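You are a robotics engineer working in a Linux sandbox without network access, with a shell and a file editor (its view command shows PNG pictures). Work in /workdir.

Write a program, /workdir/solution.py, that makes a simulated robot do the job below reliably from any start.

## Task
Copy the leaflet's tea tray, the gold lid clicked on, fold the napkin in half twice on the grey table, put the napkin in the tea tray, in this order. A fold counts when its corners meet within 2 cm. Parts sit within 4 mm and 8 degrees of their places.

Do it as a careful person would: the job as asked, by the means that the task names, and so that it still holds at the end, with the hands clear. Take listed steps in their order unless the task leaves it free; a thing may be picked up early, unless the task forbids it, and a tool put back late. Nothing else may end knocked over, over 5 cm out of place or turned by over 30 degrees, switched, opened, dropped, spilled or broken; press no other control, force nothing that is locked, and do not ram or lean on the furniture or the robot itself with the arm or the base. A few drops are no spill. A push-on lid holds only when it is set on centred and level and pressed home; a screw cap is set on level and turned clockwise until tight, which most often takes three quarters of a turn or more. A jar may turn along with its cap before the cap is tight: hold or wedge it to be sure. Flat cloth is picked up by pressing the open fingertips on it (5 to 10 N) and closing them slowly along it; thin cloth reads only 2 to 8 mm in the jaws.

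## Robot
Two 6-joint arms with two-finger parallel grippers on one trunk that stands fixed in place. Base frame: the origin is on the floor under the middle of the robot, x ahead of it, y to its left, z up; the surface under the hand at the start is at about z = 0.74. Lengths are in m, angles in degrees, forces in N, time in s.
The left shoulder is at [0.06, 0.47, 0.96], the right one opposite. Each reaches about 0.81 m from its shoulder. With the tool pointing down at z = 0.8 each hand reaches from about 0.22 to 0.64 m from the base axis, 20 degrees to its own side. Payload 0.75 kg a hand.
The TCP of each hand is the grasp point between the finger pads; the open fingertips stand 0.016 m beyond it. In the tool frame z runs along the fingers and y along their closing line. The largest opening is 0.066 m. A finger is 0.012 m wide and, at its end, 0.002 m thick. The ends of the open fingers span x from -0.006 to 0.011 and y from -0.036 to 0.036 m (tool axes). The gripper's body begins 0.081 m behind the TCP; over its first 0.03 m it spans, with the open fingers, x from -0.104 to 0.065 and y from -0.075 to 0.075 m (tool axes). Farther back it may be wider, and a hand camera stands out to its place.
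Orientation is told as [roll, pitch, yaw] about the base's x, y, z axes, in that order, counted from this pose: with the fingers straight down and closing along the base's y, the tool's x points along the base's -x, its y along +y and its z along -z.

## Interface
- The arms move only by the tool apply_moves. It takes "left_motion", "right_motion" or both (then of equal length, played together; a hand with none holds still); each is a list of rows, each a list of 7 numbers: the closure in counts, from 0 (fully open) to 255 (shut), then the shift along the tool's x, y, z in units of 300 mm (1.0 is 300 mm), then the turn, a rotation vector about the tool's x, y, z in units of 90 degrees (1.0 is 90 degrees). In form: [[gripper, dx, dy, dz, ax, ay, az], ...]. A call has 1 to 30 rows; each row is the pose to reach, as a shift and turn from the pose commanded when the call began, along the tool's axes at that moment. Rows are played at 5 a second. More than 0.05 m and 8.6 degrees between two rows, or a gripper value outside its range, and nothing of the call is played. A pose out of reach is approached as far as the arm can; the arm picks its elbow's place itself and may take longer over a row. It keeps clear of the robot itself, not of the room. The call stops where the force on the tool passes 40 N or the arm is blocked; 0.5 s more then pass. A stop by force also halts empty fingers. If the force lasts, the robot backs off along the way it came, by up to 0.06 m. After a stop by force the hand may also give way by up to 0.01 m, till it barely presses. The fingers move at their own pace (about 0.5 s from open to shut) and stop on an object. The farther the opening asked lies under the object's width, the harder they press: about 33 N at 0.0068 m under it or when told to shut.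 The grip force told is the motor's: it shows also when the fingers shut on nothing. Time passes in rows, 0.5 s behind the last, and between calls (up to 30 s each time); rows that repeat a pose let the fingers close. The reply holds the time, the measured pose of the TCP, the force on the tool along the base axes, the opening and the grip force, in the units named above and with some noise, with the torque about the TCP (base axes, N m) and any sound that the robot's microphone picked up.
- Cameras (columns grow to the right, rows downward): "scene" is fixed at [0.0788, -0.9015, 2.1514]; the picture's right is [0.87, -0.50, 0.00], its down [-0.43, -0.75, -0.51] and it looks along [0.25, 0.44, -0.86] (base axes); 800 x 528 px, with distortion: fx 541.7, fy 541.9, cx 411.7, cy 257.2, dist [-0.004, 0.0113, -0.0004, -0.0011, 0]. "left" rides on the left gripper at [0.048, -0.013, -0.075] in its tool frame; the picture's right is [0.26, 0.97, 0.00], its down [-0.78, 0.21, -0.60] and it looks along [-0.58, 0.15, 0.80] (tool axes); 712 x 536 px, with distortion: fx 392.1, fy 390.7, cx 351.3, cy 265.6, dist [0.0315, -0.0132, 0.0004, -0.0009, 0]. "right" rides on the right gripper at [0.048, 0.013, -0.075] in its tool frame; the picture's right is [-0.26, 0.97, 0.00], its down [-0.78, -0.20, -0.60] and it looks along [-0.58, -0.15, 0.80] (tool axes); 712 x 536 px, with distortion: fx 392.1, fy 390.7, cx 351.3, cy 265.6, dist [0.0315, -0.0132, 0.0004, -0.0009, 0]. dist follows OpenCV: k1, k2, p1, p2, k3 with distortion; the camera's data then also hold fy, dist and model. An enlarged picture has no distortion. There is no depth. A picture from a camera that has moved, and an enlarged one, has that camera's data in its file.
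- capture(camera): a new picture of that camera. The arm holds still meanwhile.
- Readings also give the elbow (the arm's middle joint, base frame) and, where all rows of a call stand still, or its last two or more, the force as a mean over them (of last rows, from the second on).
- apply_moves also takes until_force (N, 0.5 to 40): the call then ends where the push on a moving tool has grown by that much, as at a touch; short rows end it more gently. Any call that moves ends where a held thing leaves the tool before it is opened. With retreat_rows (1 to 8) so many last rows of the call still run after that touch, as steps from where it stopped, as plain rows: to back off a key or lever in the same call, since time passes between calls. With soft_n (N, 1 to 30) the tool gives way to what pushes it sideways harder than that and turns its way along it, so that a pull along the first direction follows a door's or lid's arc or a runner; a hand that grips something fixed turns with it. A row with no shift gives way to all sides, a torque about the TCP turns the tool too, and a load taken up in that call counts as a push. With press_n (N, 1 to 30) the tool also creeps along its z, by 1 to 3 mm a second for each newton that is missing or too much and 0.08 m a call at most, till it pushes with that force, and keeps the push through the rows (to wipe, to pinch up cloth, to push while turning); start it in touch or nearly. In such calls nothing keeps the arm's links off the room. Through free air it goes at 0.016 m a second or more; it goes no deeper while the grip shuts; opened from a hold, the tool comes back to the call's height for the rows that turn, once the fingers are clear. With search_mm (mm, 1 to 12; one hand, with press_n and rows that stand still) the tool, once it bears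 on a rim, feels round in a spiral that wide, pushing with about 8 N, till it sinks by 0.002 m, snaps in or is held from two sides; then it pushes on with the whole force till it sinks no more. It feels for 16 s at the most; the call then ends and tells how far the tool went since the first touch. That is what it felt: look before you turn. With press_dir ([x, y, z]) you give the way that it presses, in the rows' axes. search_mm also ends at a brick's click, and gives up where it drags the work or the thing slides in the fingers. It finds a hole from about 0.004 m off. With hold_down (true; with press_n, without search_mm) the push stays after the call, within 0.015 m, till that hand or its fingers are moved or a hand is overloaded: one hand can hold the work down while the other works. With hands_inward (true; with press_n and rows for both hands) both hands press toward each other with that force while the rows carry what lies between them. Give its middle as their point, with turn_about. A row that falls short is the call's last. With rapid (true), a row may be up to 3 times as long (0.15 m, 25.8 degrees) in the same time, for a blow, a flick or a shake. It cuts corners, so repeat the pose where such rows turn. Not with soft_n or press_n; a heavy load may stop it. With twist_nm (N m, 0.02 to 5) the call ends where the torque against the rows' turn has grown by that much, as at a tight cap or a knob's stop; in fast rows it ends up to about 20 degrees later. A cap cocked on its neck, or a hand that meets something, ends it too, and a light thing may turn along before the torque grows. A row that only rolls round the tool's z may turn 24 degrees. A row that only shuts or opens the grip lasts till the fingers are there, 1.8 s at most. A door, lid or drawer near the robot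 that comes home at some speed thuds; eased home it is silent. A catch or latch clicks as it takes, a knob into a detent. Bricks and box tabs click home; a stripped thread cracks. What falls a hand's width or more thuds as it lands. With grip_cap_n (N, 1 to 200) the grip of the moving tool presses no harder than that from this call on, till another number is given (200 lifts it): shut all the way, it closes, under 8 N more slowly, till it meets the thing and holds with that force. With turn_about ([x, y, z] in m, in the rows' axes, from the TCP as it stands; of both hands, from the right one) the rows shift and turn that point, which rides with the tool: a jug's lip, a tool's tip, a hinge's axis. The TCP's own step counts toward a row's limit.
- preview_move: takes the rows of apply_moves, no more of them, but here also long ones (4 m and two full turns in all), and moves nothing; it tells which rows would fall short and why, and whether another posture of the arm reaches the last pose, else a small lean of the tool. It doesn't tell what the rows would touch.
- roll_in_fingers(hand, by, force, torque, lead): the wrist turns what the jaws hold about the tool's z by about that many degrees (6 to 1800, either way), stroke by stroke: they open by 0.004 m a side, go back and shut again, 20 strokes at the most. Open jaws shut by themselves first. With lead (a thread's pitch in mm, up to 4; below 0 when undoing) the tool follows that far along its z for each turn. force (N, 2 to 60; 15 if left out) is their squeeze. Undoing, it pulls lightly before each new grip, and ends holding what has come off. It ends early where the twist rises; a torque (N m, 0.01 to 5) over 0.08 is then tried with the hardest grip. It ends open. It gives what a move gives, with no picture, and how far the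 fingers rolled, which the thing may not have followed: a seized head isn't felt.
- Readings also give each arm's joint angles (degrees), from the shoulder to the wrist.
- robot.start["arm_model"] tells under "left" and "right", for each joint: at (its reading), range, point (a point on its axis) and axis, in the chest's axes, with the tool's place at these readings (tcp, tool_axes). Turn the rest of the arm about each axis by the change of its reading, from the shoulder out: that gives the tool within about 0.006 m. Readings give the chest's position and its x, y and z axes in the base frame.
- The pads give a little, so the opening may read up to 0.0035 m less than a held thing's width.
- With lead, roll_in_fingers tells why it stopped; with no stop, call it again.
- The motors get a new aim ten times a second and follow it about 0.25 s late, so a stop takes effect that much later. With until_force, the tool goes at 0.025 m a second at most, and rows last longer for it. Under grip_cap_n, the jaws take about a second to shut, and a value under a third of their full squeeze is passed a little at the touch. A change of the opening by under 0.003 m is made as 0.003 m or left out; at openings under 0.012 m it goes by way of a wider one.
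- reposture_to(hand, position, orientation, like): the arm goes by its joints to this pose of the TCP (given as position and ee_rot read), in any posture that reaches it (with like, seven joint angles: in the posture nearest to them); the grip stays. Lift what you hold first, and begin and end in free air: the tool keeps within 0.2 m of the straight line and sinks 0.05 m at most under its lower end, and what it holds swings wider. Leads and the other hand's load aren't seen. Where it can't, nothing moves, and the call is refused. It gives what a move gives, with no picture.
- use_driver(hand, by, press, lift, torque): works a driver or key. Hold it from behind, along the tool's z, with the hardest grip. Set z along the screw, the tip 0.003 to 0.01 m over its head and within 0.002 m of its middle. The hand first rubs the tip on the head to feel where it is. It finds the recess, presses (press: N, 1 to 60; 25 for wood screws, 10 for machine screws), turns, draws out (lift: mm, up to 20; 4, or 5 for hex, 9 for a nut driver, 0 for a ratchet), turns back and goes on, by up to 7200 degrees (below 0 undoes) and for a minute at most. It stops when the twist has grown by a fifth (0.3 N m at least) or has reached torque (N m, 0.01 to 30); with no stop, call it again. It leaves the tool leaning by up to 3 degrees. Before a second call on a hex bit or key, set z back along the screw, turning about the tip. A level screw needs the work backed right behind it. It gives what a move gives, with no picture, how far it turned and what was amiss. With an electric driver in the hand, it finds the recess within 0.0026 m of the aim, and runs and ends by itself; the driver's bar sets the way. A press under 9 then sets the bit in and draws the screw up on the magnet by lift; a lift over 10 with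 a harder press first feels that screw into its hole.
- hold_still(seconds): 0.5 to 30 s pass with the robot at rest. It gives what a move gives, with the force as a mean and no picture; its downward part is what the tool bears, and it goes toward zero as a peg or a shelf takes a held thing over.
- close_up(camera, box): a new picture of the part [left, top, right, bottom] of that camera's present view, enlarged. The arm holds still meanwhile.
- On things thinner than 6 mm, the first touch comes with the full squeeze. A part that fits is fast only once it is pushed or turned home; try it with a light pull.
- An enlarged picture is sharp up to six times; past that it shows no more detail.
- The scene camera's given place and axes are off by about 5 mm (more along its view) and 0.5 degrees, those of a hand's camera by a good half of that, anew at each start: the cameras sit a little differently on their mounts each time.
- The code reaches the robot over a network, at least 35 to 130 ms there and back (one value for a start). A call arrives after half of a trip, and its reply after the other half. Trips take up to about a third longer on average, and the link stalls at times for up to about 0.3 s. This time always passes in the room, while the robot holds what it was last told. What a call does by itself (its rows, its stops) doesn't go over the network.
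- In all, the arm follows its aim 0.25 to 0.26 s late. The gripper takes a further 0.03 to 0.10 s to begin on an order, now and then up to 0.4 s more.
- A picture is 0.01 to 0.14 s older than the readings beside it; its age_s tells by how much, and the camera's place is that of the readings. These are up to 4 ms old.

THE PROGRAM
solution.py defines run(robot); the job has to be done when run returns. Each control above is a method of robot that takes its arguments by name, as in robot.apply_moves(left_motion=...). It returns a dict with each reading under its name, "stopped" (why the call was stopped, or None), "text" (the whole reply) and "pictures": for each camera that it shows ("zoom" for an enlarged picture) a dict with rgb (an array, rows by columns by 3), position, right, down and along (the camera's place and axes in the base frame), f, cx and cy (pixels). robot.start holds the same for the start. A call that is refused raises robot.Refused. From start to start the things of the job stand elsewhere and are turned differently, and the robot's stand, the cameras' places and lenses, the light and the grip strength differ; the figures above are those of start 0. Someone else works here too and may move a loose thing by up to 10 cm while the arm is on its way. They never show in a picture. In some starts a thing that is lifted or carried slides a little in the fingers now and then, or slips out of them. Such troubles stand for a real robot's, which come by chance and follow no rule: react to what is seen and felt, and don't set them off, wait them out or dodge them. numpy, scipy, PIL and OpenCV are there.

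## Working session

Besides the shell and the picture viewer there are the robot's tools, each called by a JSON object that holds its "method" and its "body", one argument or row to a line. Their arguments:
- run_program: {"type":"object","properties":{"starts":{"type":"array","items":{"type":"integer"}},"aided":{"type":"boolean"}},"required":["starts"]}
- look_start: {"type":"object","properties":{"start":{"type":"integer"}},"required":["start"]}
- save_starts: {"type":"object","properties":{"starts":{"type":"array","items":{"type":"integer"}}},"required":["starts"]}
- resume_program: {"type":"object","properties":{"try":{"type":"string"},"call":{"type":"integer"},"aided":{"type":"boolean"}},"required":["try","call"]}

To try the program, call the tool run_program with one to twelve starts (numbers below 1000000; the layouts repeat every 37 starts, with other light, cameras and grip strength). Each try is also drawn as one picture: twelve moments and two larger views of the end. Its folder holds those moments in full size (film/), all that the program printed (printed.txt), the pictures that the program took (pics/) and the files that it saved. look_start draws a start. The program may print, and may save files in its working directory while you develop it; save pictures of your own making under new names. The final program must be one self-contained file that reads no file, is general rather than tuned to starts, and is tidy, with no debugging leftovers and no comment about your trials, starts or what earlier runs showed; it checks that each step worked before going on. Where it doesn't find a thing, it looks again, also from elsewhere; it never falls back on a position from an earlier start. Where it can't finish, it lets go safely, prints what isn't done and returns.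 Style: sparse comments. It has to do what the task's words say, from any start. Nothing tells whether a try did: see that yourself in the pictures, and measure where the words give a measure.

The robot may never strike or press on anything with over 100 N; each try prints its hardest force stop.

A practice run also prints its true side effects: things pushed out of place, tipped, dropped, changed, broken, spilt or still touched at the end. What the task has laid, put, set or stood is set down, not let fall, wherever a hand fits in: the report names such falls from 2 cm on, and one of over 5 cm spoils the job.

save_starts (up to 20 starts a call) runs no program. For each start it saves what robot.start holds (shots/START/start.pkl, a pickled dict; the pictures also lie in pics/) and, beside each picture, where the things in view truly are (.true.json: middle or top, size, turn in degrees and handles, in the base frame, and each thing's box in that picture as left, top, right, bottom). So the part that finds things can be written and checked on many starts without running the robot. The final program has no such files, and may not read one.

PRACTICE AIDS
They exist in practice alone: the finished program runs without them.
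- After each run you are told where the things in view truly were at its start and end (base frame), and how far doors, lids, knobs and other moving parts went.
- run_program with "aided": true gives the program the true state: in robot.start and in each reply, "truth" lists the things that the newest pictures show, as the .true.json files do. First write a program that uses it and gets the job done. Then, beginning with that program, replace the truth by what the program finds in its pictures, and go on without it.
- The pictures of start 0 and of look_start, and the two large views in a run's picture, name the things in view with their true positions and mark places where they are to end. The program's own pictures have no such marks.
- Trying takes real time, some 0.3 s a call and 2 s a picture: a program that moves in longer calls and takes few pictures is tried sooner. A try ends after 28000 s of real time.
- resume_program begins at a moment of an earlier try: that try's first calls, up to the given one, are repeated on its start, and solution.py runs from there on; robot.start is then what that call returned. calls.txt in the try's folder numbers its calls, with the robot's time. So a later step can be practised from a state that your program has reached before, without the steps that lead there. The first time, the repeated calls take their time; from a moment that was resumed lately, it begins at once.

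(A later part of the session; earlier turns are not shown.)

View /workdir/dev/n040.jpg

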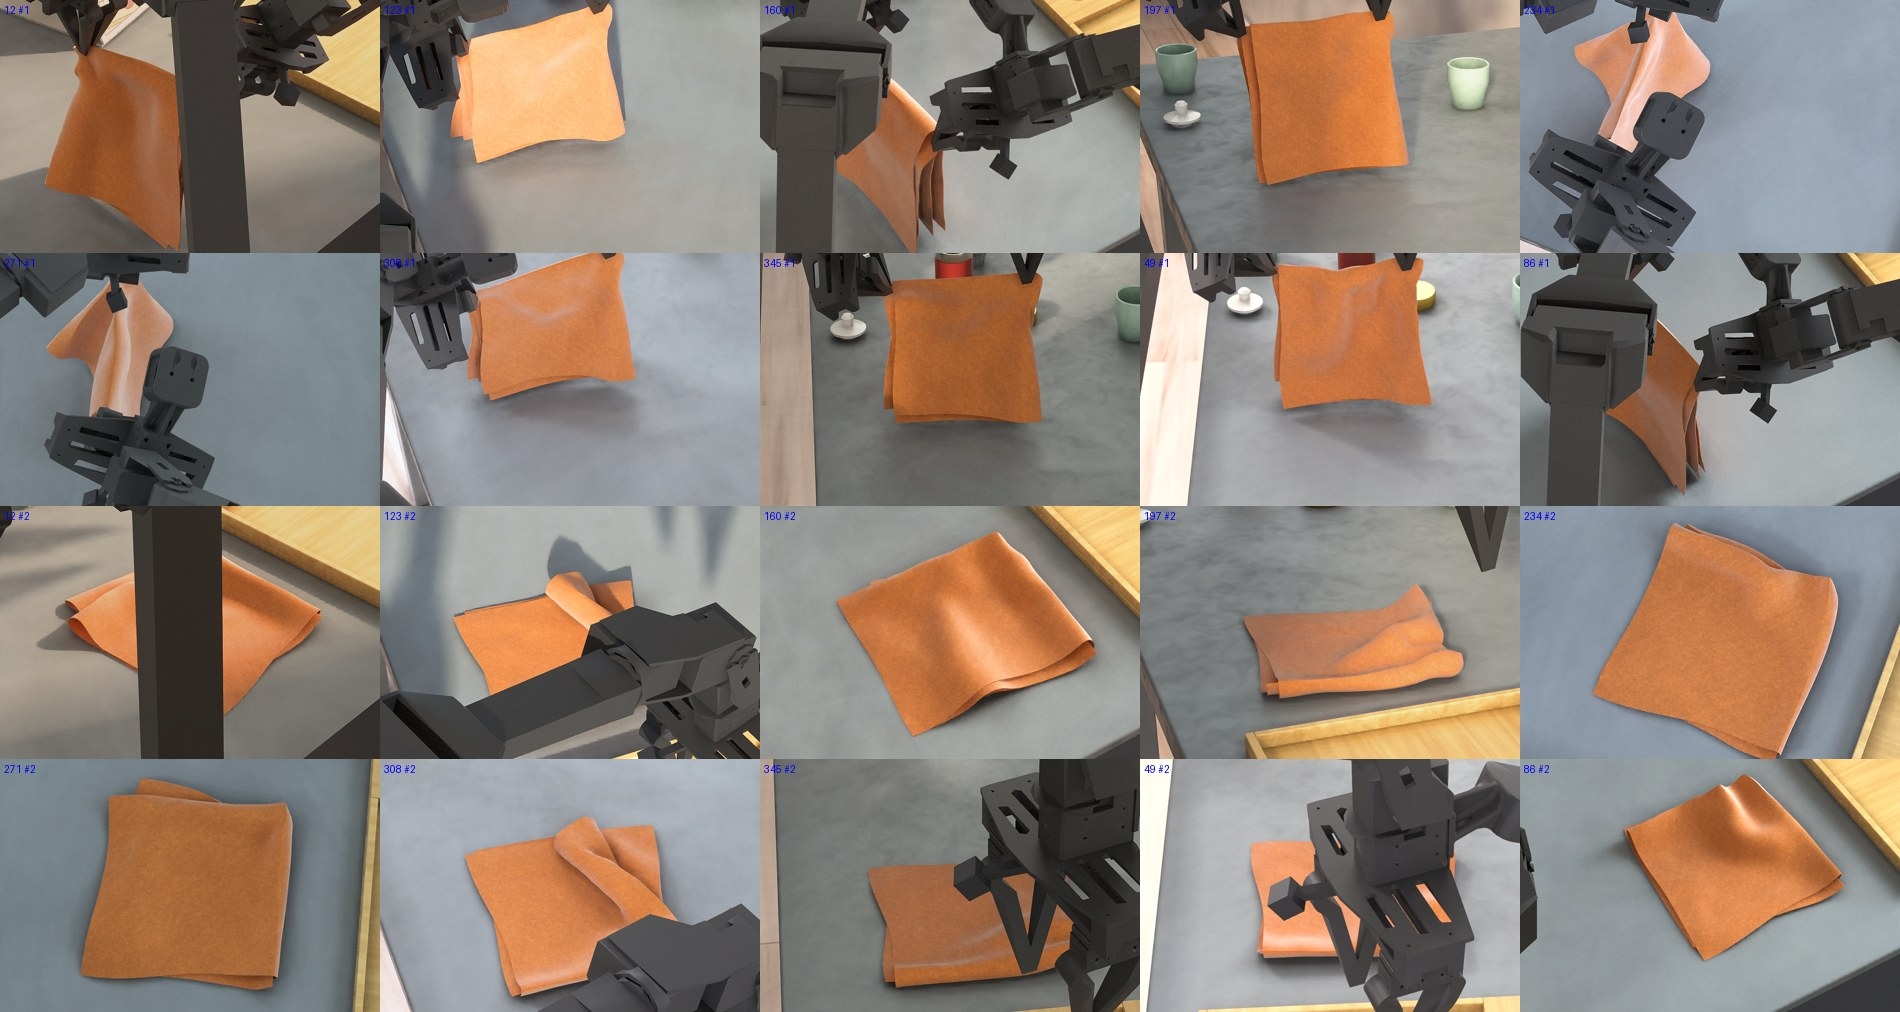

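```bash
cd /workdir && ls runs | cut -d_ -f1 | uniq -c | tr '\n' ' '; grep -h "PINCH .* e " runs/0*/log.txt | sed 's/^\[[^]]*\] //' | awk '{print}' | sort -k4,4n | cut -c1-150 | head -120
```

```text
      1 002       1 004       1 005       2 006       2 007       2 008       8 009       4 010       3 011       4 012       4 013       4 014       7 016       8 017       8 018       8 019       8 020       8 021      10 022       8 023       8 024      10 025      10 026      10 027      10 028      10 029 PINCH left e -5 roll 2.5+0 op 55 F 7 | d 43 z 743 roll 2.1 | open 0.0022 [[4, 17, 24], [-18, 1, -61]]
PINCH left e -5 roll 2.5+5 op 50 F 14 | d 28 z 743 roll 3.1 | open 0.0028 [[4, 32, 17], [1, 19, 0]]
PINCH left e -5 roll 2.5+5 op 55 F 10 | d 46 z 743 roll 7.5 | open 0.0022 [[1, -4, 12], [-73, 12, -61]]
PINCH left e -5 roll 2.5+5 op 55 F 10 | d 46 z 743 roll 7.7 | open 0.0014 [[-4, 18, -5], [-60, 21, -61]]
PINCH left e -5 roll 2.5+5 op 60 F 10 | d 54 z 742 roll 7.3 | open 0.0084 [[0, 20, 25], [0, 12, -1]]
PINCH left e -5 roll 3.0 op 30 F 4 sh 0.0 | tips d -2 z 745 roll 1.2 | open 0.0015 corners [[-2, 14, 18], [-21, -17, -38]]
PINCH left e -5 roll 3.0 op 42 F 7 sh 0.5 | tips d 12 z 744 roll -0.1 | open 0.002 corners [[-11, 53, -39], [-25, 41, -38]]
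PINCH left e -5 roll 3.0 op 50 F 7 sh 0.0 | tips d 13 z 745 roll 2.0 | open 0.0036 corners [[0, 22, 26], [-22, -27, -1]]
PINCH left e -5 roll 5.0 op 36 F 10 sh 0.0 | tips d 0 z 744 roll 3.3 | open 0.0017 corners [[-15, 63, -49], [-7, 43, -49]]
PINCH left e -5 roll 5.0 op 36 F 10 sh 0.5 | tips d 9 z 744 roll 2.7 | open 0.0017 corners [[-6, 23, 6], [-10, -17, -4]]
PINCH left e -5 roll 5.0 op 36 F 4 sh 0.0 | tips d 12 z 745 roll 5.6 | open 0.002 corners [[-2, 13, -11], [-25, -28, -49]]
PINCH left e -5 roll 7.0 op 30 F 10 sh 0.5 | tips d 48 z 742 roll -21.0 | open 0.0 corners [[9, 43, -2]]
PINCH left e -5 roll 7.0 op 30 F 4 sh 0.5 | tips d 62 z 745 roll 3.6 | open 0.0 corners [[-53, 48, 17]]
PINCH left e -5 roll 7.0 op 36 F 4 sh 0.5 | tips d 37 z 744 roll 4.9 | open 0.0 corners [[-40, 32, -51]]
PINCH left e -5 roll 7.0 op 42 F 10 sh 0.5 | tips d -5 z 745 roll 2.6 | open 0.0022 corners [[-2, 13, 22], [-24, -34, -51]]
PINCH left e -5 roll 7.0 op 50 F 4 sh 0.5 | tips d 19 z 744 roll 4.2 | open 0.0017 corners [[48, 33, -9], [-21, 35, -52]]
PINCH right e -5 roll 2.5+0 op 55 F 7 | d 42 z 743 roll 2.5 | open 0.002 [[-6, -19, -2], [-84, -26, -60]]
PINCH right e -5 roll 2.5+5 op 50 F 14 | d 27 z 742 roll 4.5 | open 0.0025 [[-2, -6, 11], [-3, -24, -2]]
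PINCH right e -5 roll 2.5+5 op 55 F 10 | d 45 z 745 roll 7.8 | open 0.0021 [[-7, -20, -3], [-74, -47, -61]]
PINCH right e -5 roll 2.5+5 op 55 F 10 | d 53 z 744 roll 8.6 | open 0.002 [[-8, -23, 8], [-71, -45, -60]]
PINCH right e -5 roll 2.5+5 op 60 F 10 | d 63 z 747 roll 8.9 | open 0.0028 [[-2, -25, 4], [-9, -33, 3]]
PINCH right e -5 roll 3.0 op 30 F 4 sh 0.0 | tips d 11 z 742 roll 3.9 | open 0.0021 corners [[-25, 50, -51]]
PINCH right e -5 roll 3.0 op 42 F 7 sh 0.5 | tips d 30 z 741 roll 3.4 | open 0.0014 corners []
PINCH right e -5 roll 3.0 op 50 F 7 sh 0.0 | tips d 19 z 742 roll 3.7 | open 0.0025 corners [[-35, 38, -2]]
PINCH right e -5 roll 5.0 op 36 F 10 sh 0.0 | tips d 16 z 742 roll 4.8 | open 0.0 corners []
PINCH right e -5 roll 5.0 op 36 F 10 sh 0.5 | tips d 25 z 742 roll 5.6 | open 0.0017 corners [[-11, 60, -7]]
PINCH right e -5 roll 5.0 op 36 F 4 sh 0.0 | tips d 19 z 742 roll 6.7 | open 0.0017 corners [[-8, 54, -52]]
PINCH right e -5 roll 7.0 op 30 F 10 sh 0.5 | tips d 17 z 740 roll 3.9 | open 0.0 corners [[34, 55, -10]]
PINCH right e -5 roll 7.0 op 30 F 4 sh 0.5 | tips d 23 z 744 roll 8.5 | open 0.0022 corners [[-34, 28, -10]]
PINCH right e -5 roll 7.0 op 36 F 4 sh 0.5 | tips d 22 z 741 roll 6.4 | open 0.0014 corners []
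PINCH right e -5 roll 7.0 op 42 F 10 sh 0.5 | tips d 29 z 742 roll 9.5 | open 0.0025 corners [[-56, 33, -48]]
PINCH right e -5 roll 7.0 op 50 F 4 sh 0.5 | tips d 32 z 743 roll 6.9 | open 0.002 corners []
PINCH left e -4 roll 1.0 op 24 F 10 sh 0.0 | tips d 9 z 743 roll 1.6 | open 0.0014 corners [[19, 20, 5]]
PINCH left e -4 roll 1.0 op 30 F 4 sh 0.5 | tips d 19 z 744 roll 1.4 | open 0.0 corners [[-19, 4, -42]]
PINCH left e -4 roll 1.0 op 30 F 7 sh 0.0 | tips d 13 z 743 roll 1.8 | open 0.002 corners [[0, 21, 4]]
PINCH left e -4 roll 1.0 op 30 F 7 sh 0.5 | tips d 17 z 743 roll 1.2 | open 0.0018 corners [[2, 11, -13]]
PINCH left e -4 roll 1.0 op 30 F 7 sh 0.5 | tips d 25 z 743 roll 1.8 | open 0.0 corners [[-18, 16, -50]]
PINCH left e -4 roll 1.0 op 36 F 10 sh -0.5 | tips d 10 z 743 roll 2.9 | open 0.0023 corners [[1, 18, -1]]
PINCH left e -4 roll 1.0 op 36 F 10 sh 0.0 | tips d 12 z 748 roll 0.8 | open 0.0 corners [[-12, 15, -65]]
PINCH left e -4 roll 1.0 op 36 F 4 sh -0.5 | tips d 1 z 743 roll 1.7 | open 0.002 corners [[0, 27, 10]]
PINCH left e -4 roll 1.0 op 36 F 4 sh 0.5 | tips d 28 z 743 roll 0.8 | open 0.0018 corners [[2, 22, 7]]
PINCH left e -4 roll 1.0 op 36 F 7 sh -0.5 | tips d 4 z 743 roll 2.0 | open 0.002 corners [[0, 19, 1]]
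PINCH left e -4 roll 1.0 op 36 F 7 sh 0.0 | tips d 11 z 743 roll 1.1 | open 0.002 corners [[5, 38, -14]]
PINCH left e -4 roll 1.0 op 42 F 10 sh -0.5 | tips d 12 z 743 roll 3.2 | open 0.0022 corners [[4, 16, -1]]
PINCH left e -4 roll 1.0 op 42 F 10 sh -0.5 | tips d 6 z 742 roll 2.3 | open 0.0019 corners [[0, 19, -2]]
PINCH left e -4 roll 1.0 op 42 F 10 sh 0.0 | tips d 19 z 742 roll 1.7 | open 0.0019 corners [[5, 16, 0]]
PINCH left e -4 roll 1.0 op 42 F 4 sh 0.5 | tips d 37 z 744 roll 1.5 | open 0.0022 corners [[1, 20, -3]]
PINCH left e -4 roll 1.0 op 42 F 7 sh -0.5 | tips d 9 z 743 roll 2.6 | open 0.002 corners [[-9, 23, -5]]
PINCH left e -4 roll 2.5 op 30 F 7 sh 0.0 | tips d 11 z 750 roll 2.4 | open 0.0 corners [[-10, 19, -66]]
PINCH left e -4 roll 2.5 op 30 F 7 sh 0.0 | tips d 11 z 751 roll 2.5 | open 0.0 corners [[-10, 14, -68]]
PINCH left e -4 roll 2.5 op 30 F 7 sh 0.0 | tips d 13 z 743 roll 3.2 | open 0.0017 corners [[-11, 12, 9]]
PINCH left e -4 roll 2.5 op 30 F 7 sh 0.0 | tips d 15 z 743 roll 3.2 | open 0.002 corners [[5, 26, 0]]
PINCH left e -4 roll 2.5 op 30 F 7 sh 0.0 | tips d 15 z 743 roll 3.5 | open 0.0014 corners [[-38, 49, -3]]
PINCH left e -4 roll 2.5 op 30 F 7 sh 0.0 | tips d 16 z 743 roll 3.1 | open 0.0 corners []
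PINCH left e -4 roll 2.5 op 30 F 7 sh 0.0 | tips d 17 z 744 roll 3.2 | open 0.0 corners [[-17, 31, -42]]
PINCH left e -4 roll 2.5 op 30 F 7 sh 0.0 | tips d 9 z 751 roll 2.1 | open 0.0 corners [[-8, 16, -98]]
PINCH left e -4 roll 2.5 op 30 F 7 sh 0.5 | tips d 10 z 747 roll 0.4 | open 0.0 corners [[-9, 10, -67]]
PINCH left e -4 roll 2.5 op 30 F 7 sh 0.5 | tips d 12 z 743 roll -1.0 | open 0.0 corners [[-18, 19, -91]]
PINCH left e -4 roll 2.5 op 30 F 7 sh 0.5 | tips d 13 z 745 roll -0.6 | open 0.0 corners [[-13, 11, -66]]
PINCH left e -4 roll 2.5 op 30 F 7 sh 0.5 | tips d 19 z 743 roll 2.1 | open 0.002 corners [[19, 26, -3]]
PINCH left e -4 roll 2.5 op 30 F 7 sh 0.5 | tips d 22 z 743 roll 2.2 | open 0.0014 corners [[-27, 54, -49]]
PINCH left e -4 roll 2.5 op 30 F 7 sh 0.5 | tips d 22 z 743 roll 2.4 | open 0.002 corners [[6, 6, 18]]
PINCH left e -4 roll 2.5 op 30 F 7 sh 0.5 | tips d 22 z 744 roll 2.4 | open 0.0 corners [[-25, 17, -39]]
PINCH left e -4 roll 2.5 op 30 F 7 sh 0.5 | tips d 24 z 743 roll 2.4 | open 0.0017 corners [[-23, 53, -40]]
PINCH left e -4 roll 2.5 op 30 F 7 sh 0.5 | tips d 24 z 744 roll 2.3 | open 0.0 corners [[-28, 21, -84]]
PINCH left e -4 roll 2.5 op 30 F 7 sh 0.5 | tips d 25 z 743 roll 3.4 | open 0.0019 corners [[10, 30, 6]]
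PINCH left e -4 roll 2.5 op 30 F 7 sh 0.5 | tips d 26 z 743 roll 3.2 | open 0.002 corners [[22, 41, 8]]
PINCH left e -4 roll 3.0 op 24 F 10 sh -0.5 | tips d 5 z 743 roll 4.0 | open 0.0018 corners [[2, 21, 10]]
PINCH left e -4 roll 3.0 op 24 F 7 sh -0.5 | tips d 9 z 743 roll 4.1 | open 0.0 corners [[-5, 39, -39]]
PINCH left e -4 roll 3.0 op 24 F 7 sh 0.5 | tips d 14 z 743 roll 2.8 | open 0.0 corners [[-46, 17, -41]]
PINCH left e -4 roll 3.0 op 30 F 10 sh 0.0 | tips d 8 z 743 roll 2.9 | open 0.0 corners [[-13, 17, -45]]
PINCH left e -4 roll 3.0 op 30 F 4 sh 0.0 | tips d 10 z 742 roll 2.7 | open 0.0 corners [[-4, 15, -44]]
PINCH left e -4 roll 3.0 op 30 F 7 sh 0.5 | tips d 26 z 744 roll 3.7 | open 0.0017 corners [[-22, 37, 9]]
PINCH left e -4 roll 3.0 op 36 F 10 sh 0.5 | tips d 34 z 743 roll 3.6 | open 0.0 corners [[-21, 27, -37]]
PINCH left e -4 roll 3.0 op 36 F 7 sh -0.5 | tips d 8 z 743 roll 4.2 | open 0.0022 corners [[4, 17, -2]]
PINCH left e -4 roll 3.0 op 42 F 4 sh -0.5 | tips d 1 z 743 roll 3.7 | open 0.0022 corners [[4, 16, -1]]
PINCH left e -4 roll 5.0 op 24 F 7 sh 0.0 | tips d 6 z 753 roll 4.7 | open 0.0015 corners [[3, 23, -11]]
PINCH left e -4 roll 5.0 op 24 F 7 sh 0.0 | tips d 7 z 743 roll 4.8 | open 0.0 corners [[-5, 15, -51]]
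PINCH left e -4 roll 5.0 op 30 F 10 sh -0.5 | tips d 1 z 743 roll 5.5 | open 0.0 corners [[-5, 14, -50]]
PINCH left e -4 roll 5.0 op 30 F 4 sh 0.5 | tips d 20 z 742 roll 4.5 | open 0.0 corners [[-17, 11, -50]]
PINCH left e -4 roll 5.0 op 30 F 7 sh -0.5 | tips d 3 z 743 roll 6.0 | open 0.0019 corners [[1, 25, 6]]
PINCH left e -4 roll 5.0 op 36 F 7 sh 0.5 | tips d 30 z 745 roll 5.4 | open 0.0022 corners [[3, 22, 2]]
PINCH left e -4 roll 5.0 op 42 F 7 sh 0.5 | tips d 41 z 745 roll 5.8 | open 0.002 corners [[3, 15, 12]]
PINCH right e -4 roll 1.0 op 24 F 10 sh 0.0 | tips d 7 z 742 roll 1.1 | open 0.0 corners [[-38, -21, -51]]
PINCH right e -4 roll 1.0 op 30 F 4 sh 0.5 | tips d 16 z 742 roll 1.6 | open 0.0017 corners [[-4, -25, -1]]
PINCH right e -4 roll 1.0 op 30 F 7 sh 0.0 | tips d 8 z 747 roll 1.2 | open 0.0 corners [[-21, -30, -51]]
PINCH right e -4 roll 1.0 op 30 F 7 sh 0.5 | tips d 18 z 743 roll 1.5 | open 0.0 corners [[-20, -11, -41]]
PINCH right e -4 roll 1.0 op 30 F 7 sh 0.5 | tips d 21 z 742 roll 1.8 | open 0.0019 corners [[-1, 2, 2]]
PINCH right e -4 roll 1.0 op 36 F 10 sh -0.5 | tips d 13 z 742 roll 2.6 | open 0.0 corners [[-25, -22, -51]]
PINCH right e -4 roll 1.0 op 36 F 10 sh 0.0 | tips d 16 z 742 roll 2.0 | open 0.0 corners [[-48, -51, -54]]
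PINCH right e -4 roll 1.0 op 36 F 4 sh -0.5 | tips d 7 z 742 roll 2.0 | open 0.0 corners [[-26, -22, -51]]
PINCH right e -4 roll 1.0 op 36 F 4 sh 0.5 | tips d 24 z 743 roll 0.8 | open 0.0022 corners [[-24, -16, 2]]
PINCH right e -4 roll 1.0 op 36 F 7 sh -0.5 | tips d 6 z 742 roll 1.8 | open 0.0021 corners [[-2, -9, 26]]
PINCH right e -4 roll 1.0 op 36 F 7 sh 0.0 | tips d 21 z 742 roll 1.9 | open 0.0 corners [[-27, -21, -51]]
PINCH right e -4 roll 1.0 op 42 F 10 sh -0.5 | tips d 14 z 742 roll 3.1 | open 0.0001 corners [[-22, -27, -52]]
PINCH right e -4 roll 1.0 op 42 F 10 sh -0.5 | tips d 8 z 742 roll 2.3 | open 0.0019 corners [[-7, -39, 0]]
PINCH right e -4 roll 1.0 op 42 F 10 sh 0.0 | tips d 21 z 742 roll 1.9 | open 0.0019 corners [[-3, -16, 4]]
PINCH right e -4 roll 1.0 op 42 F 4 sh 0.5 | tips d 37 z 748 roll 1.3 | open 0.0 corners [[-42, -24, -51]]
PINCH right e -4 roll 1.0 op 42 F 7 sh -0.5 | tips d 6 z 742 roll 1.8 | open 0.002 corners [[-3, -17, 15]]
PINCH right e -4 roll 2.5 op 30 F 7 sh 0.0 | tips d 10 z 742 roll 2.8 | open 0.0017 corners [[-3, -24, 19]]
PINCH right e -4 roll 2.5 op 30 F 7 sh 0.0 | tips d 11 z 742 roll 3.3 | open 0.0 corners [[-21, -48, -49]]
PINCH right e -4 roll 2.5 op 30 F 7 sh 0.0 | tips d 13 z 748 roll 3.0 | open 0.0 corners [[-32, -29, -51]]
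PINCH right e -4 roll 2.5 op 30 F 7 sh 0.0 | tips d 15 z 742 roll 2.6 | open 0.0017 corners [[0, -11, 27]]
PINCH right e -4 roll 2.5 op 30 F 7 sh 0.0 | tips d 15 z 742 roll 3.5 | open 0.0017 corners [[0, -13, 20]]
PINCH right e -4 roll 2.5 op 30 F 7 sh 0.0 | tips d 16 z 743 roll 3.3 | open 0.0019 corners [[5, -2, -48]]
PINCH right e -4 roll 2.5 op 30 F 7 sh 0.0 | tips d 8 z 742 roll 2.4 | open 0.0 corners [[-39, -42, -52]]
PINCH right e -4 roll 2.5 op 30 F 7 sh 0.0 | tips d 8 z 747 roll 2.8 | open 0.0 corners [[-2, -35, -51]]
PINCH right e -4 roll 2.5 op 30 F 7 sh 0.5 | tips d 12 z 749 roll 1.7 | open 0.0 corners [[-18, -26, -46]]
PINCH right e -4 roll 2.5 op 30 F 7 sh 0.5 | tips d 17 z 752 roll 2.7 | open 0.0 corners [[33, -16, -51]]
PINCH right e -4 roll 2.5 op 30 F 7 sh 0.5 | tips d 18 z 742 roll 2.4 | open 0.0017 corners [[-2, -21, 10]]
PINCH right e -4 roll 2.5 op 30 F 7 sh 0.5 | tips d 19 z 748 roll 2.7 | open 0.0 corners [[-35, -31, -51]]
PINCH right e -4 roll 2.5 op 30 F 7 sh 0.5 | tips d 24 z 742 roll 3.2 | open 0.0 corners [[-32, -52, -47]]
PINCH right e -4 roll 2.5 op 30 F 7 sh 0.5 | tips d 24 z 743 roll 2.5 | open 0.0022 corners [[0, -10, -23]]
PINCH right e -4 roll 2.5 op 30 F 7 sh 0.5 | tips d 25 z 742 roll 2.5 | open 0.0 corners [[-38, -14, -47]]
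PINCH right e -4 roll 2.5 op 30 F 7 sh 0.5 | tips d 26 z 742 roll 3.3 | open 0.0 corners [[-29, -26, -48]]
PINCH right e -4 roll 2.5 op 30 F 7 sh 0.5 | tips d 26 z 743 roll 2.9 | open 0.0026 corners [[7, -5, -19]]
PINCH right e -4 roll 2.5 op 30 F 7 sh 0.5 | tips d 27 z 742 roll 4.0 | open 0.0 corners [[-43, -57, -49]]
PINCH right e -4 roll 2.5 op 30 F 7 sh 0.5 | tips d 27 z 748 roll 3.2 | open 0.0 corners [[-14, -51, -52]]
PINCH right e -4 roll 3.0 op 24 F 10 sh -0.5 | tips d 6 z 743 roll 3.8 | open 0.0018 corners [[-14, -19, 8]]
PINCH right e -4 roll 3.0 op 24 F 7 sh -0.5 | tips d 10 z 742 roll 4.0 | open 0.0 corners [[-10, -36, -50]]
```

```bash
cd /workdir && cat dev/pk.py; grep -n "capture" runs/029_start12/calls.txt | sed -n 12,40p; grep -E "edge|pressed|shut|2 pinched|2 mid|2 laid" runs/029_start12/log.txt | cut -c1-80
```

```text
import sys,pickle,cv2,numpy as np
# pk.py out cols width crop(x0,y0,x1,y1 or -) run:lo-hi[:cam] ...
out,cols,w,crop=sys.argv[1],int(sys.argv[2]),int(sys.argv[3]),sys.argv[4]; ims=[]
for spec in sys.argv[5:]:
    p=spec.split(':'); L=pickle.load(open('/workdir/runs/%s/log.pkl'%p[0].replace('_','_start'),'rb'))
    ns=[n for r in p[1].split(',') for n in range(int(r.split('-')[0]),int(r.split('-')[-1])+1)]
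    for name,kw,d,l in L:
        if d.get('n') in ns and name in('capture','close_up'):
            for c,pic in d['pictures'].items():
                if len(p)>2 and c[0] not in p[2]: continue
                im=cv2.imdecode(np.frombuffer(pic['rgb'],np.uint8),1)[:,:,::-1]
                if crop!='-' and c!='zoom': x0,y0,x1,y1=map(int,crop.split(',')); im=im[y0:y1,x0:x1]
                h=int(w*.75); s=min(w/im.shape[1],h/im.shape[0]); im=cv2.resize(im,None,fx=s,fy=s,interpolation=cv2.INTER_AREA if s<1 else cv2.INTER_CUBIC)
                t=np.zeros((h,w,3),np.uint8); t[:min(h,im.shape[0]),:min(w,im.shape[1])]=im[:h,:w]; cv2.putText(t,'%s %d %s'%(p[0],d['n'],c[0]),(4,14),0,.45,(255,0,0),1); ims.append(t)
while len(ims)%cols: ims.append(np.zeros_like(ims[0]))
cv2.imwrite(out,np.vstack([np.hstack(ims[i:i+cols]) for i in range(0,len(ims),cols)]),[1,90]); print(len(ims))
30:30 55.5 s capture
36:36 70.4 s capture
40:40 81.0 s capture
42:42 83.6 s capture
59:59 122.9 s capture
61:61 127.3 s capture
64:64 135.9 s capture
68:68 144.3 s capture
69:69 144.5 s capture
76:76 151.7 s capture
77:77 151.9 s capture
81:81 158.8 s capture
86:86 165.3 s capture
89:89 168.7 s capture
91:91 169.9 s capture
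93:93 173.0 s capture
109:109 212.1 s capture
111:111 215.5 s capture
117:117 222.2 s capture
119:119 230.3 s capture
123:123 234.4 s capture
125:125 238.8 s capture
127:127 243.4 s capture
131:131 250.5 s capture
[68 144]   edge right 1.4
[69 144]   edge left 4.6
[76 152]   pressed right A at 7.0 z 3.2 roll 1.6
[77 152]   pressed left A at 6.9 z 2.9 roll 1.4
[80 159]   shut right B moved [2. 1.] op 0.0017
[80 159]   shut left B moved [ 4. -1.] op 0.0107
[81 159] 2 pinched GAPS [[-7, -4, -1], [-11, -7, -1], [-291, -31, 0], [-295, -34
[87 165] 2 mid GAPS [[-9, -4, -1], [-74, -63, -76], [-179, -21, 75], [-244, -80,
[89 169] 2 laid GAPS [[-10, -4, -1], [-134, -108, -9], [-77, -11, 8], [-201, -11
[117 222]   pressed right tips [397.0, -59.0, 743.0] open 0.056 F [0.1, -0.2, 4.
[117 222] 3 pressed GAPS [[1, -12, 0], [62, -177, -25], [-7, -64, 25], [54, -229
```

```bash
cd /workdir && spec=""; for s in 12 308 49 345 160 271; do a=$(grep "pressed left" runs/029_start$s/log.txt | sed 's/^\[\([0-9]*\).*/\1/'); b=$(grep "2 pinched" runs/029_start$s/log.txt | sed 's/^\[\([0-9]*\).*/\1/'); spec="$spec 029_$s:$a,$b,$((b+5)),$((b+8))"; done; python dev/pk.py dev/n041.jpg 4 460 150,130,610,475 $spec
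```

```text
24
```

View /workdir/dev/n041.jpg

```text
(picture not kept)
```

```bash
cd /workdir && for r in 028 029; do sed -n 1,22p runs/${r}_start123/log.txt | cut -c1-190; done; grep -h -E "PINCH (left|right) off|skew|frame" runs/029_start*/log.txt | cut -c1-90
```

```text
[17 33] left sees tray 0.52 461
[17 33] VARIANT tilt 60 early 0 pre 0.012 ci 0.015 deep 0.002
[27 48] corners [[292.0, -72.0], [630.0, -74.0], [624.0, 268.0], [286.0, 270.0]]
[27 48] truth [[283, 267, 741], [283, -77, 741], [624, -84, 741], [625, 260, 741]] 1.0 0.742 {}
[28 51]   view right (0.25, 45, np.float64(0.04283892676637313))
[30 54]   corner [-4. -4.]
[30 54]   corner [-6.  2.]
[30 54]   view left (0.25, -60, np.float64(0.02875932795819881))
[32 58]   corner None
[32 58]   corner [ 0. -2.]
[32 58] frame [0.0025 0.0065]
[32 58] skew 0.0007281333720712549
[38 70] PINCH right off [ 1.5 -0.4  0.6] roll -0.1 op 0.0021 [0.8, 0.4, 13.2]
[38 70] PINCH left off [ 1.3 -0.5  1.5] roll 0.3 op 0.002 [-1.5, 1.0, 11.5]
[39 70]   pinched [[311, 270, 741], [305, -74, 741], [602, -78, 741], [591, 265, 741]] 0.88 0.758 {}
[39 70]   pinched GAPS [[280, -5, 0], [297, -4, 0], [-6, -344, 0], [11, -343, 0]] open 0.88 top 0.758
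[43 80]   1 hang [[241, 240, 741], [244, -101, 750], [256, -93, 751], [259, 250, 770]] 0.09 0.917 {}
[43 80]   hang right tips [255.0, -78.0, 905.0] open 0.002 F [0.7, 0.9, 2.5] roll -0.1
[43 80]   hang left tips [255.0, 233.0, 906.0] open 0.0018 F [-0.4, -0.6, 1.4] roll 0.1
[44 83]   lay rows 9 time 2.6
[45 83]   laid right tips [470.0, -78.0, 754.0] open 0.002 F [-5.6, -3.0, 1.7] roll 7.7
[45 83] 1 laid GAPS [[68, -9, 0], [5, 11, 0], [9, -345, 0], [-54, -325, 0]] open 0.51 top 0.768
[17 37] left sees tray 0.52 460
[17 37] VARIANT op 0.058 e 0.0045 F 7 side 0.017 sweep 0.025 roll 0.0
[27 52] corners [[292.0, -72.0], [630.0, -74.0], [626.0, 268.0], [286.0, 270.0]]
[27 52] truth [[283, 267, 741], [283, -77, 741], [624, -84, 741], [625, 260, 741]] 1.0 0.742 {}
[28 55]   view right (0.25, 45, np.float64(0.0428389267666456))
[30 58]   corner [-4. -4.]
[30 58]   corner [-8.  0.]
[30 58]   view left (0.25, -60, np.float64(0.02881590615037259))
[32 62]   corner None
[32 62]   corner [ 0. -2.]
[32 62] frame [0.0015 0.0055]
[32 62] skew 0.0018861102775349573
[40 82] PINCH right off [2.4 1.3 0.7] roll -0.0 op 0.0021 [-0.2, 0.7, 9.7]
[40 82] PINCH left off [2.2 0.2 1.9] roll 0.6 op 0.005 [0.6, -0.4, 9.1]
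[41 82]   pinched [[301, 265, 741], [305, -79, 741], [603, -82, 741], [600, 261, 741]] 0.92 0.757 {}
[41 82]   pinched GAPS [[299, -4, 0], [298, -3, 0], [4, -344, 0], [3, -343, 0]] open 0.92 top 0.757
[45 92]   1 hang [[259, 243, 741], [251, -100, 750], [257, -94, 752], [273, 248, 771]] 0.1 0.918 {}
[45 92]   hang right tips [265.0, -77.0, 905.0] open 0.002 F [-0.1, 1.2, 2.0] roll -0.1
[45 92]   hang left tips [265.0, 233.0, 906.0] open 0.002 F [1.2, 0.4, 1.3] roll -0.2
[46 95]   lay rows 9 time 2.7
[47 95]   laid right tips [480.0, -78.0, 755.0] open 0.002 F [-6.8, -3.8, 1.4] roll 7.9
[47 95] 1 laid GAPS [[43, 8, 0], [7, 8, 0], [15, -343, 0], [-21, -343, 0]] open 0.51 top 0.769
[30 55] frame [0.0015 0.0065]
[30 55] skew -0.005568486672729145
[35 70] PINCH right off [1.  0.5 0.1] roll -0.1 op 0.002 [-1.7, -1.3, 9.6]
[35 70] PINCH left off [ 0.9 -0.2  0.9] roll -0.0 op 0.0049 [-1.7, 0.4, 10.9]
[32 62] frame [0.0015 0.0055]
[32 62] skew 0.0018861102775349573
[40 82] PINCH right off [2.4 1.3 0.7] roll -0.0 op 0.0021 [-0.2, 0.7, 9.7]
[40 82] PINCH left off [2.2 0.2 1.9] roll 0.6 op 0.005 [0.6, -0.4, 9.1]
[32 62] frame [0.0035 0.0055]
[32 62] skew -0.0064845880117817755
[38 79] PINCH right off [1.4 0.9 0.9] roll -0.2 op 0.0036 [-2.9, -1.9, 9.9]
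[38 79] PINCH left off [ 0.5 -1.   1. ] roll -0.3 op 0.0054 [-2.4, 1.2, 11.0]
[30 55] frame [0.0015 0.0055]
[30 55] skew -0.004457674484311613
[37 71] PINCH right off [1.4 0.4 0.4] roll -0.3 op 0.0043 [0.3, -0.2, 11.0]
[37 71] PINCH left off [-1.8 -1.   0.7] roll -0.2 op 0.0053 [-2.3, 0.3, 12.2]
[30 54] frame [0.0025 0.0075]
[30 54] skew -0.003375121753604693
[35 68] PINCH right off [0.3 1.4 0.4] roll 0.0 op 0.0041 [-2.3, -2.6, 11.1]
[35 68] PINCH left off [ 0.9 -1.3  1.1] roll -0.1 op 0.0046 [-1.6, 1.3, 11.4]
[30 55] frame [0.0015 0.0045]
[30 55] skew -0.003357609696813419
[38 75] PINCH right off [ 1.5 -0.6  0.3] roll -0.4 op 0.0045 [0.9, 0.5, 11.6]
[38 75] PINCH left off [-0.8 -0.3  0.4] roll -0.2 op 0.0042 [-0.3, -0.1, 12.2]
[30 56] frame [0.0015 0.0065]
[30 56] skew -0.005434777000035344
[37 73] PINCH right off [ 0.3 -0.7  0.8] roll -0.1 op 0.004 [0.0, -1.0, 9.0]
[37 73] PINCH left off [ 1.2 -1.3  1.4] roll 0.0 op 0.0043 [-1.9, 0.3, 10.0]
[36 77] frame [0.0025 0.0065]
[36 77] skew -0.006580607671908806
[42 90] PINCH right off [0.8 0.7 0.8] roll 0.0 op 0.0021 [-1.8, -1.7, 9.1]
[42 90] PINCH left off [-0.8 -1.2  0.8] roll -0.1 op 0.0019 [-1.1, 0.0, 11.8]
[30 57] frame [0.0015 0.0095]
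[30 57] skew -0.005707657105052004
[36 75] PINCH right off [1.1 3.3 6.7] roll -0.2 op 0.0051 [0.8, 1.3, 13.6]
[36 75] PINCH left off [-0.2 -1.5  2.4] roll 0.1 op 0.0048 [-1.3, -0.4, 11.9]
[30 55] frame [0.0015 0.0055]
[30 55] skew -0.0034721856221218597
[38 73] PINCH right off [ 1.2 -0.8  0.6] roll -0.3 op 0.0051 [0.5, -0.2, 9.7]
[38 73] PINCH left off [ 0.6 -0.6  1.4] roll -0.2 op 0.0044 [-2.4, 1.0, 12.4]
```

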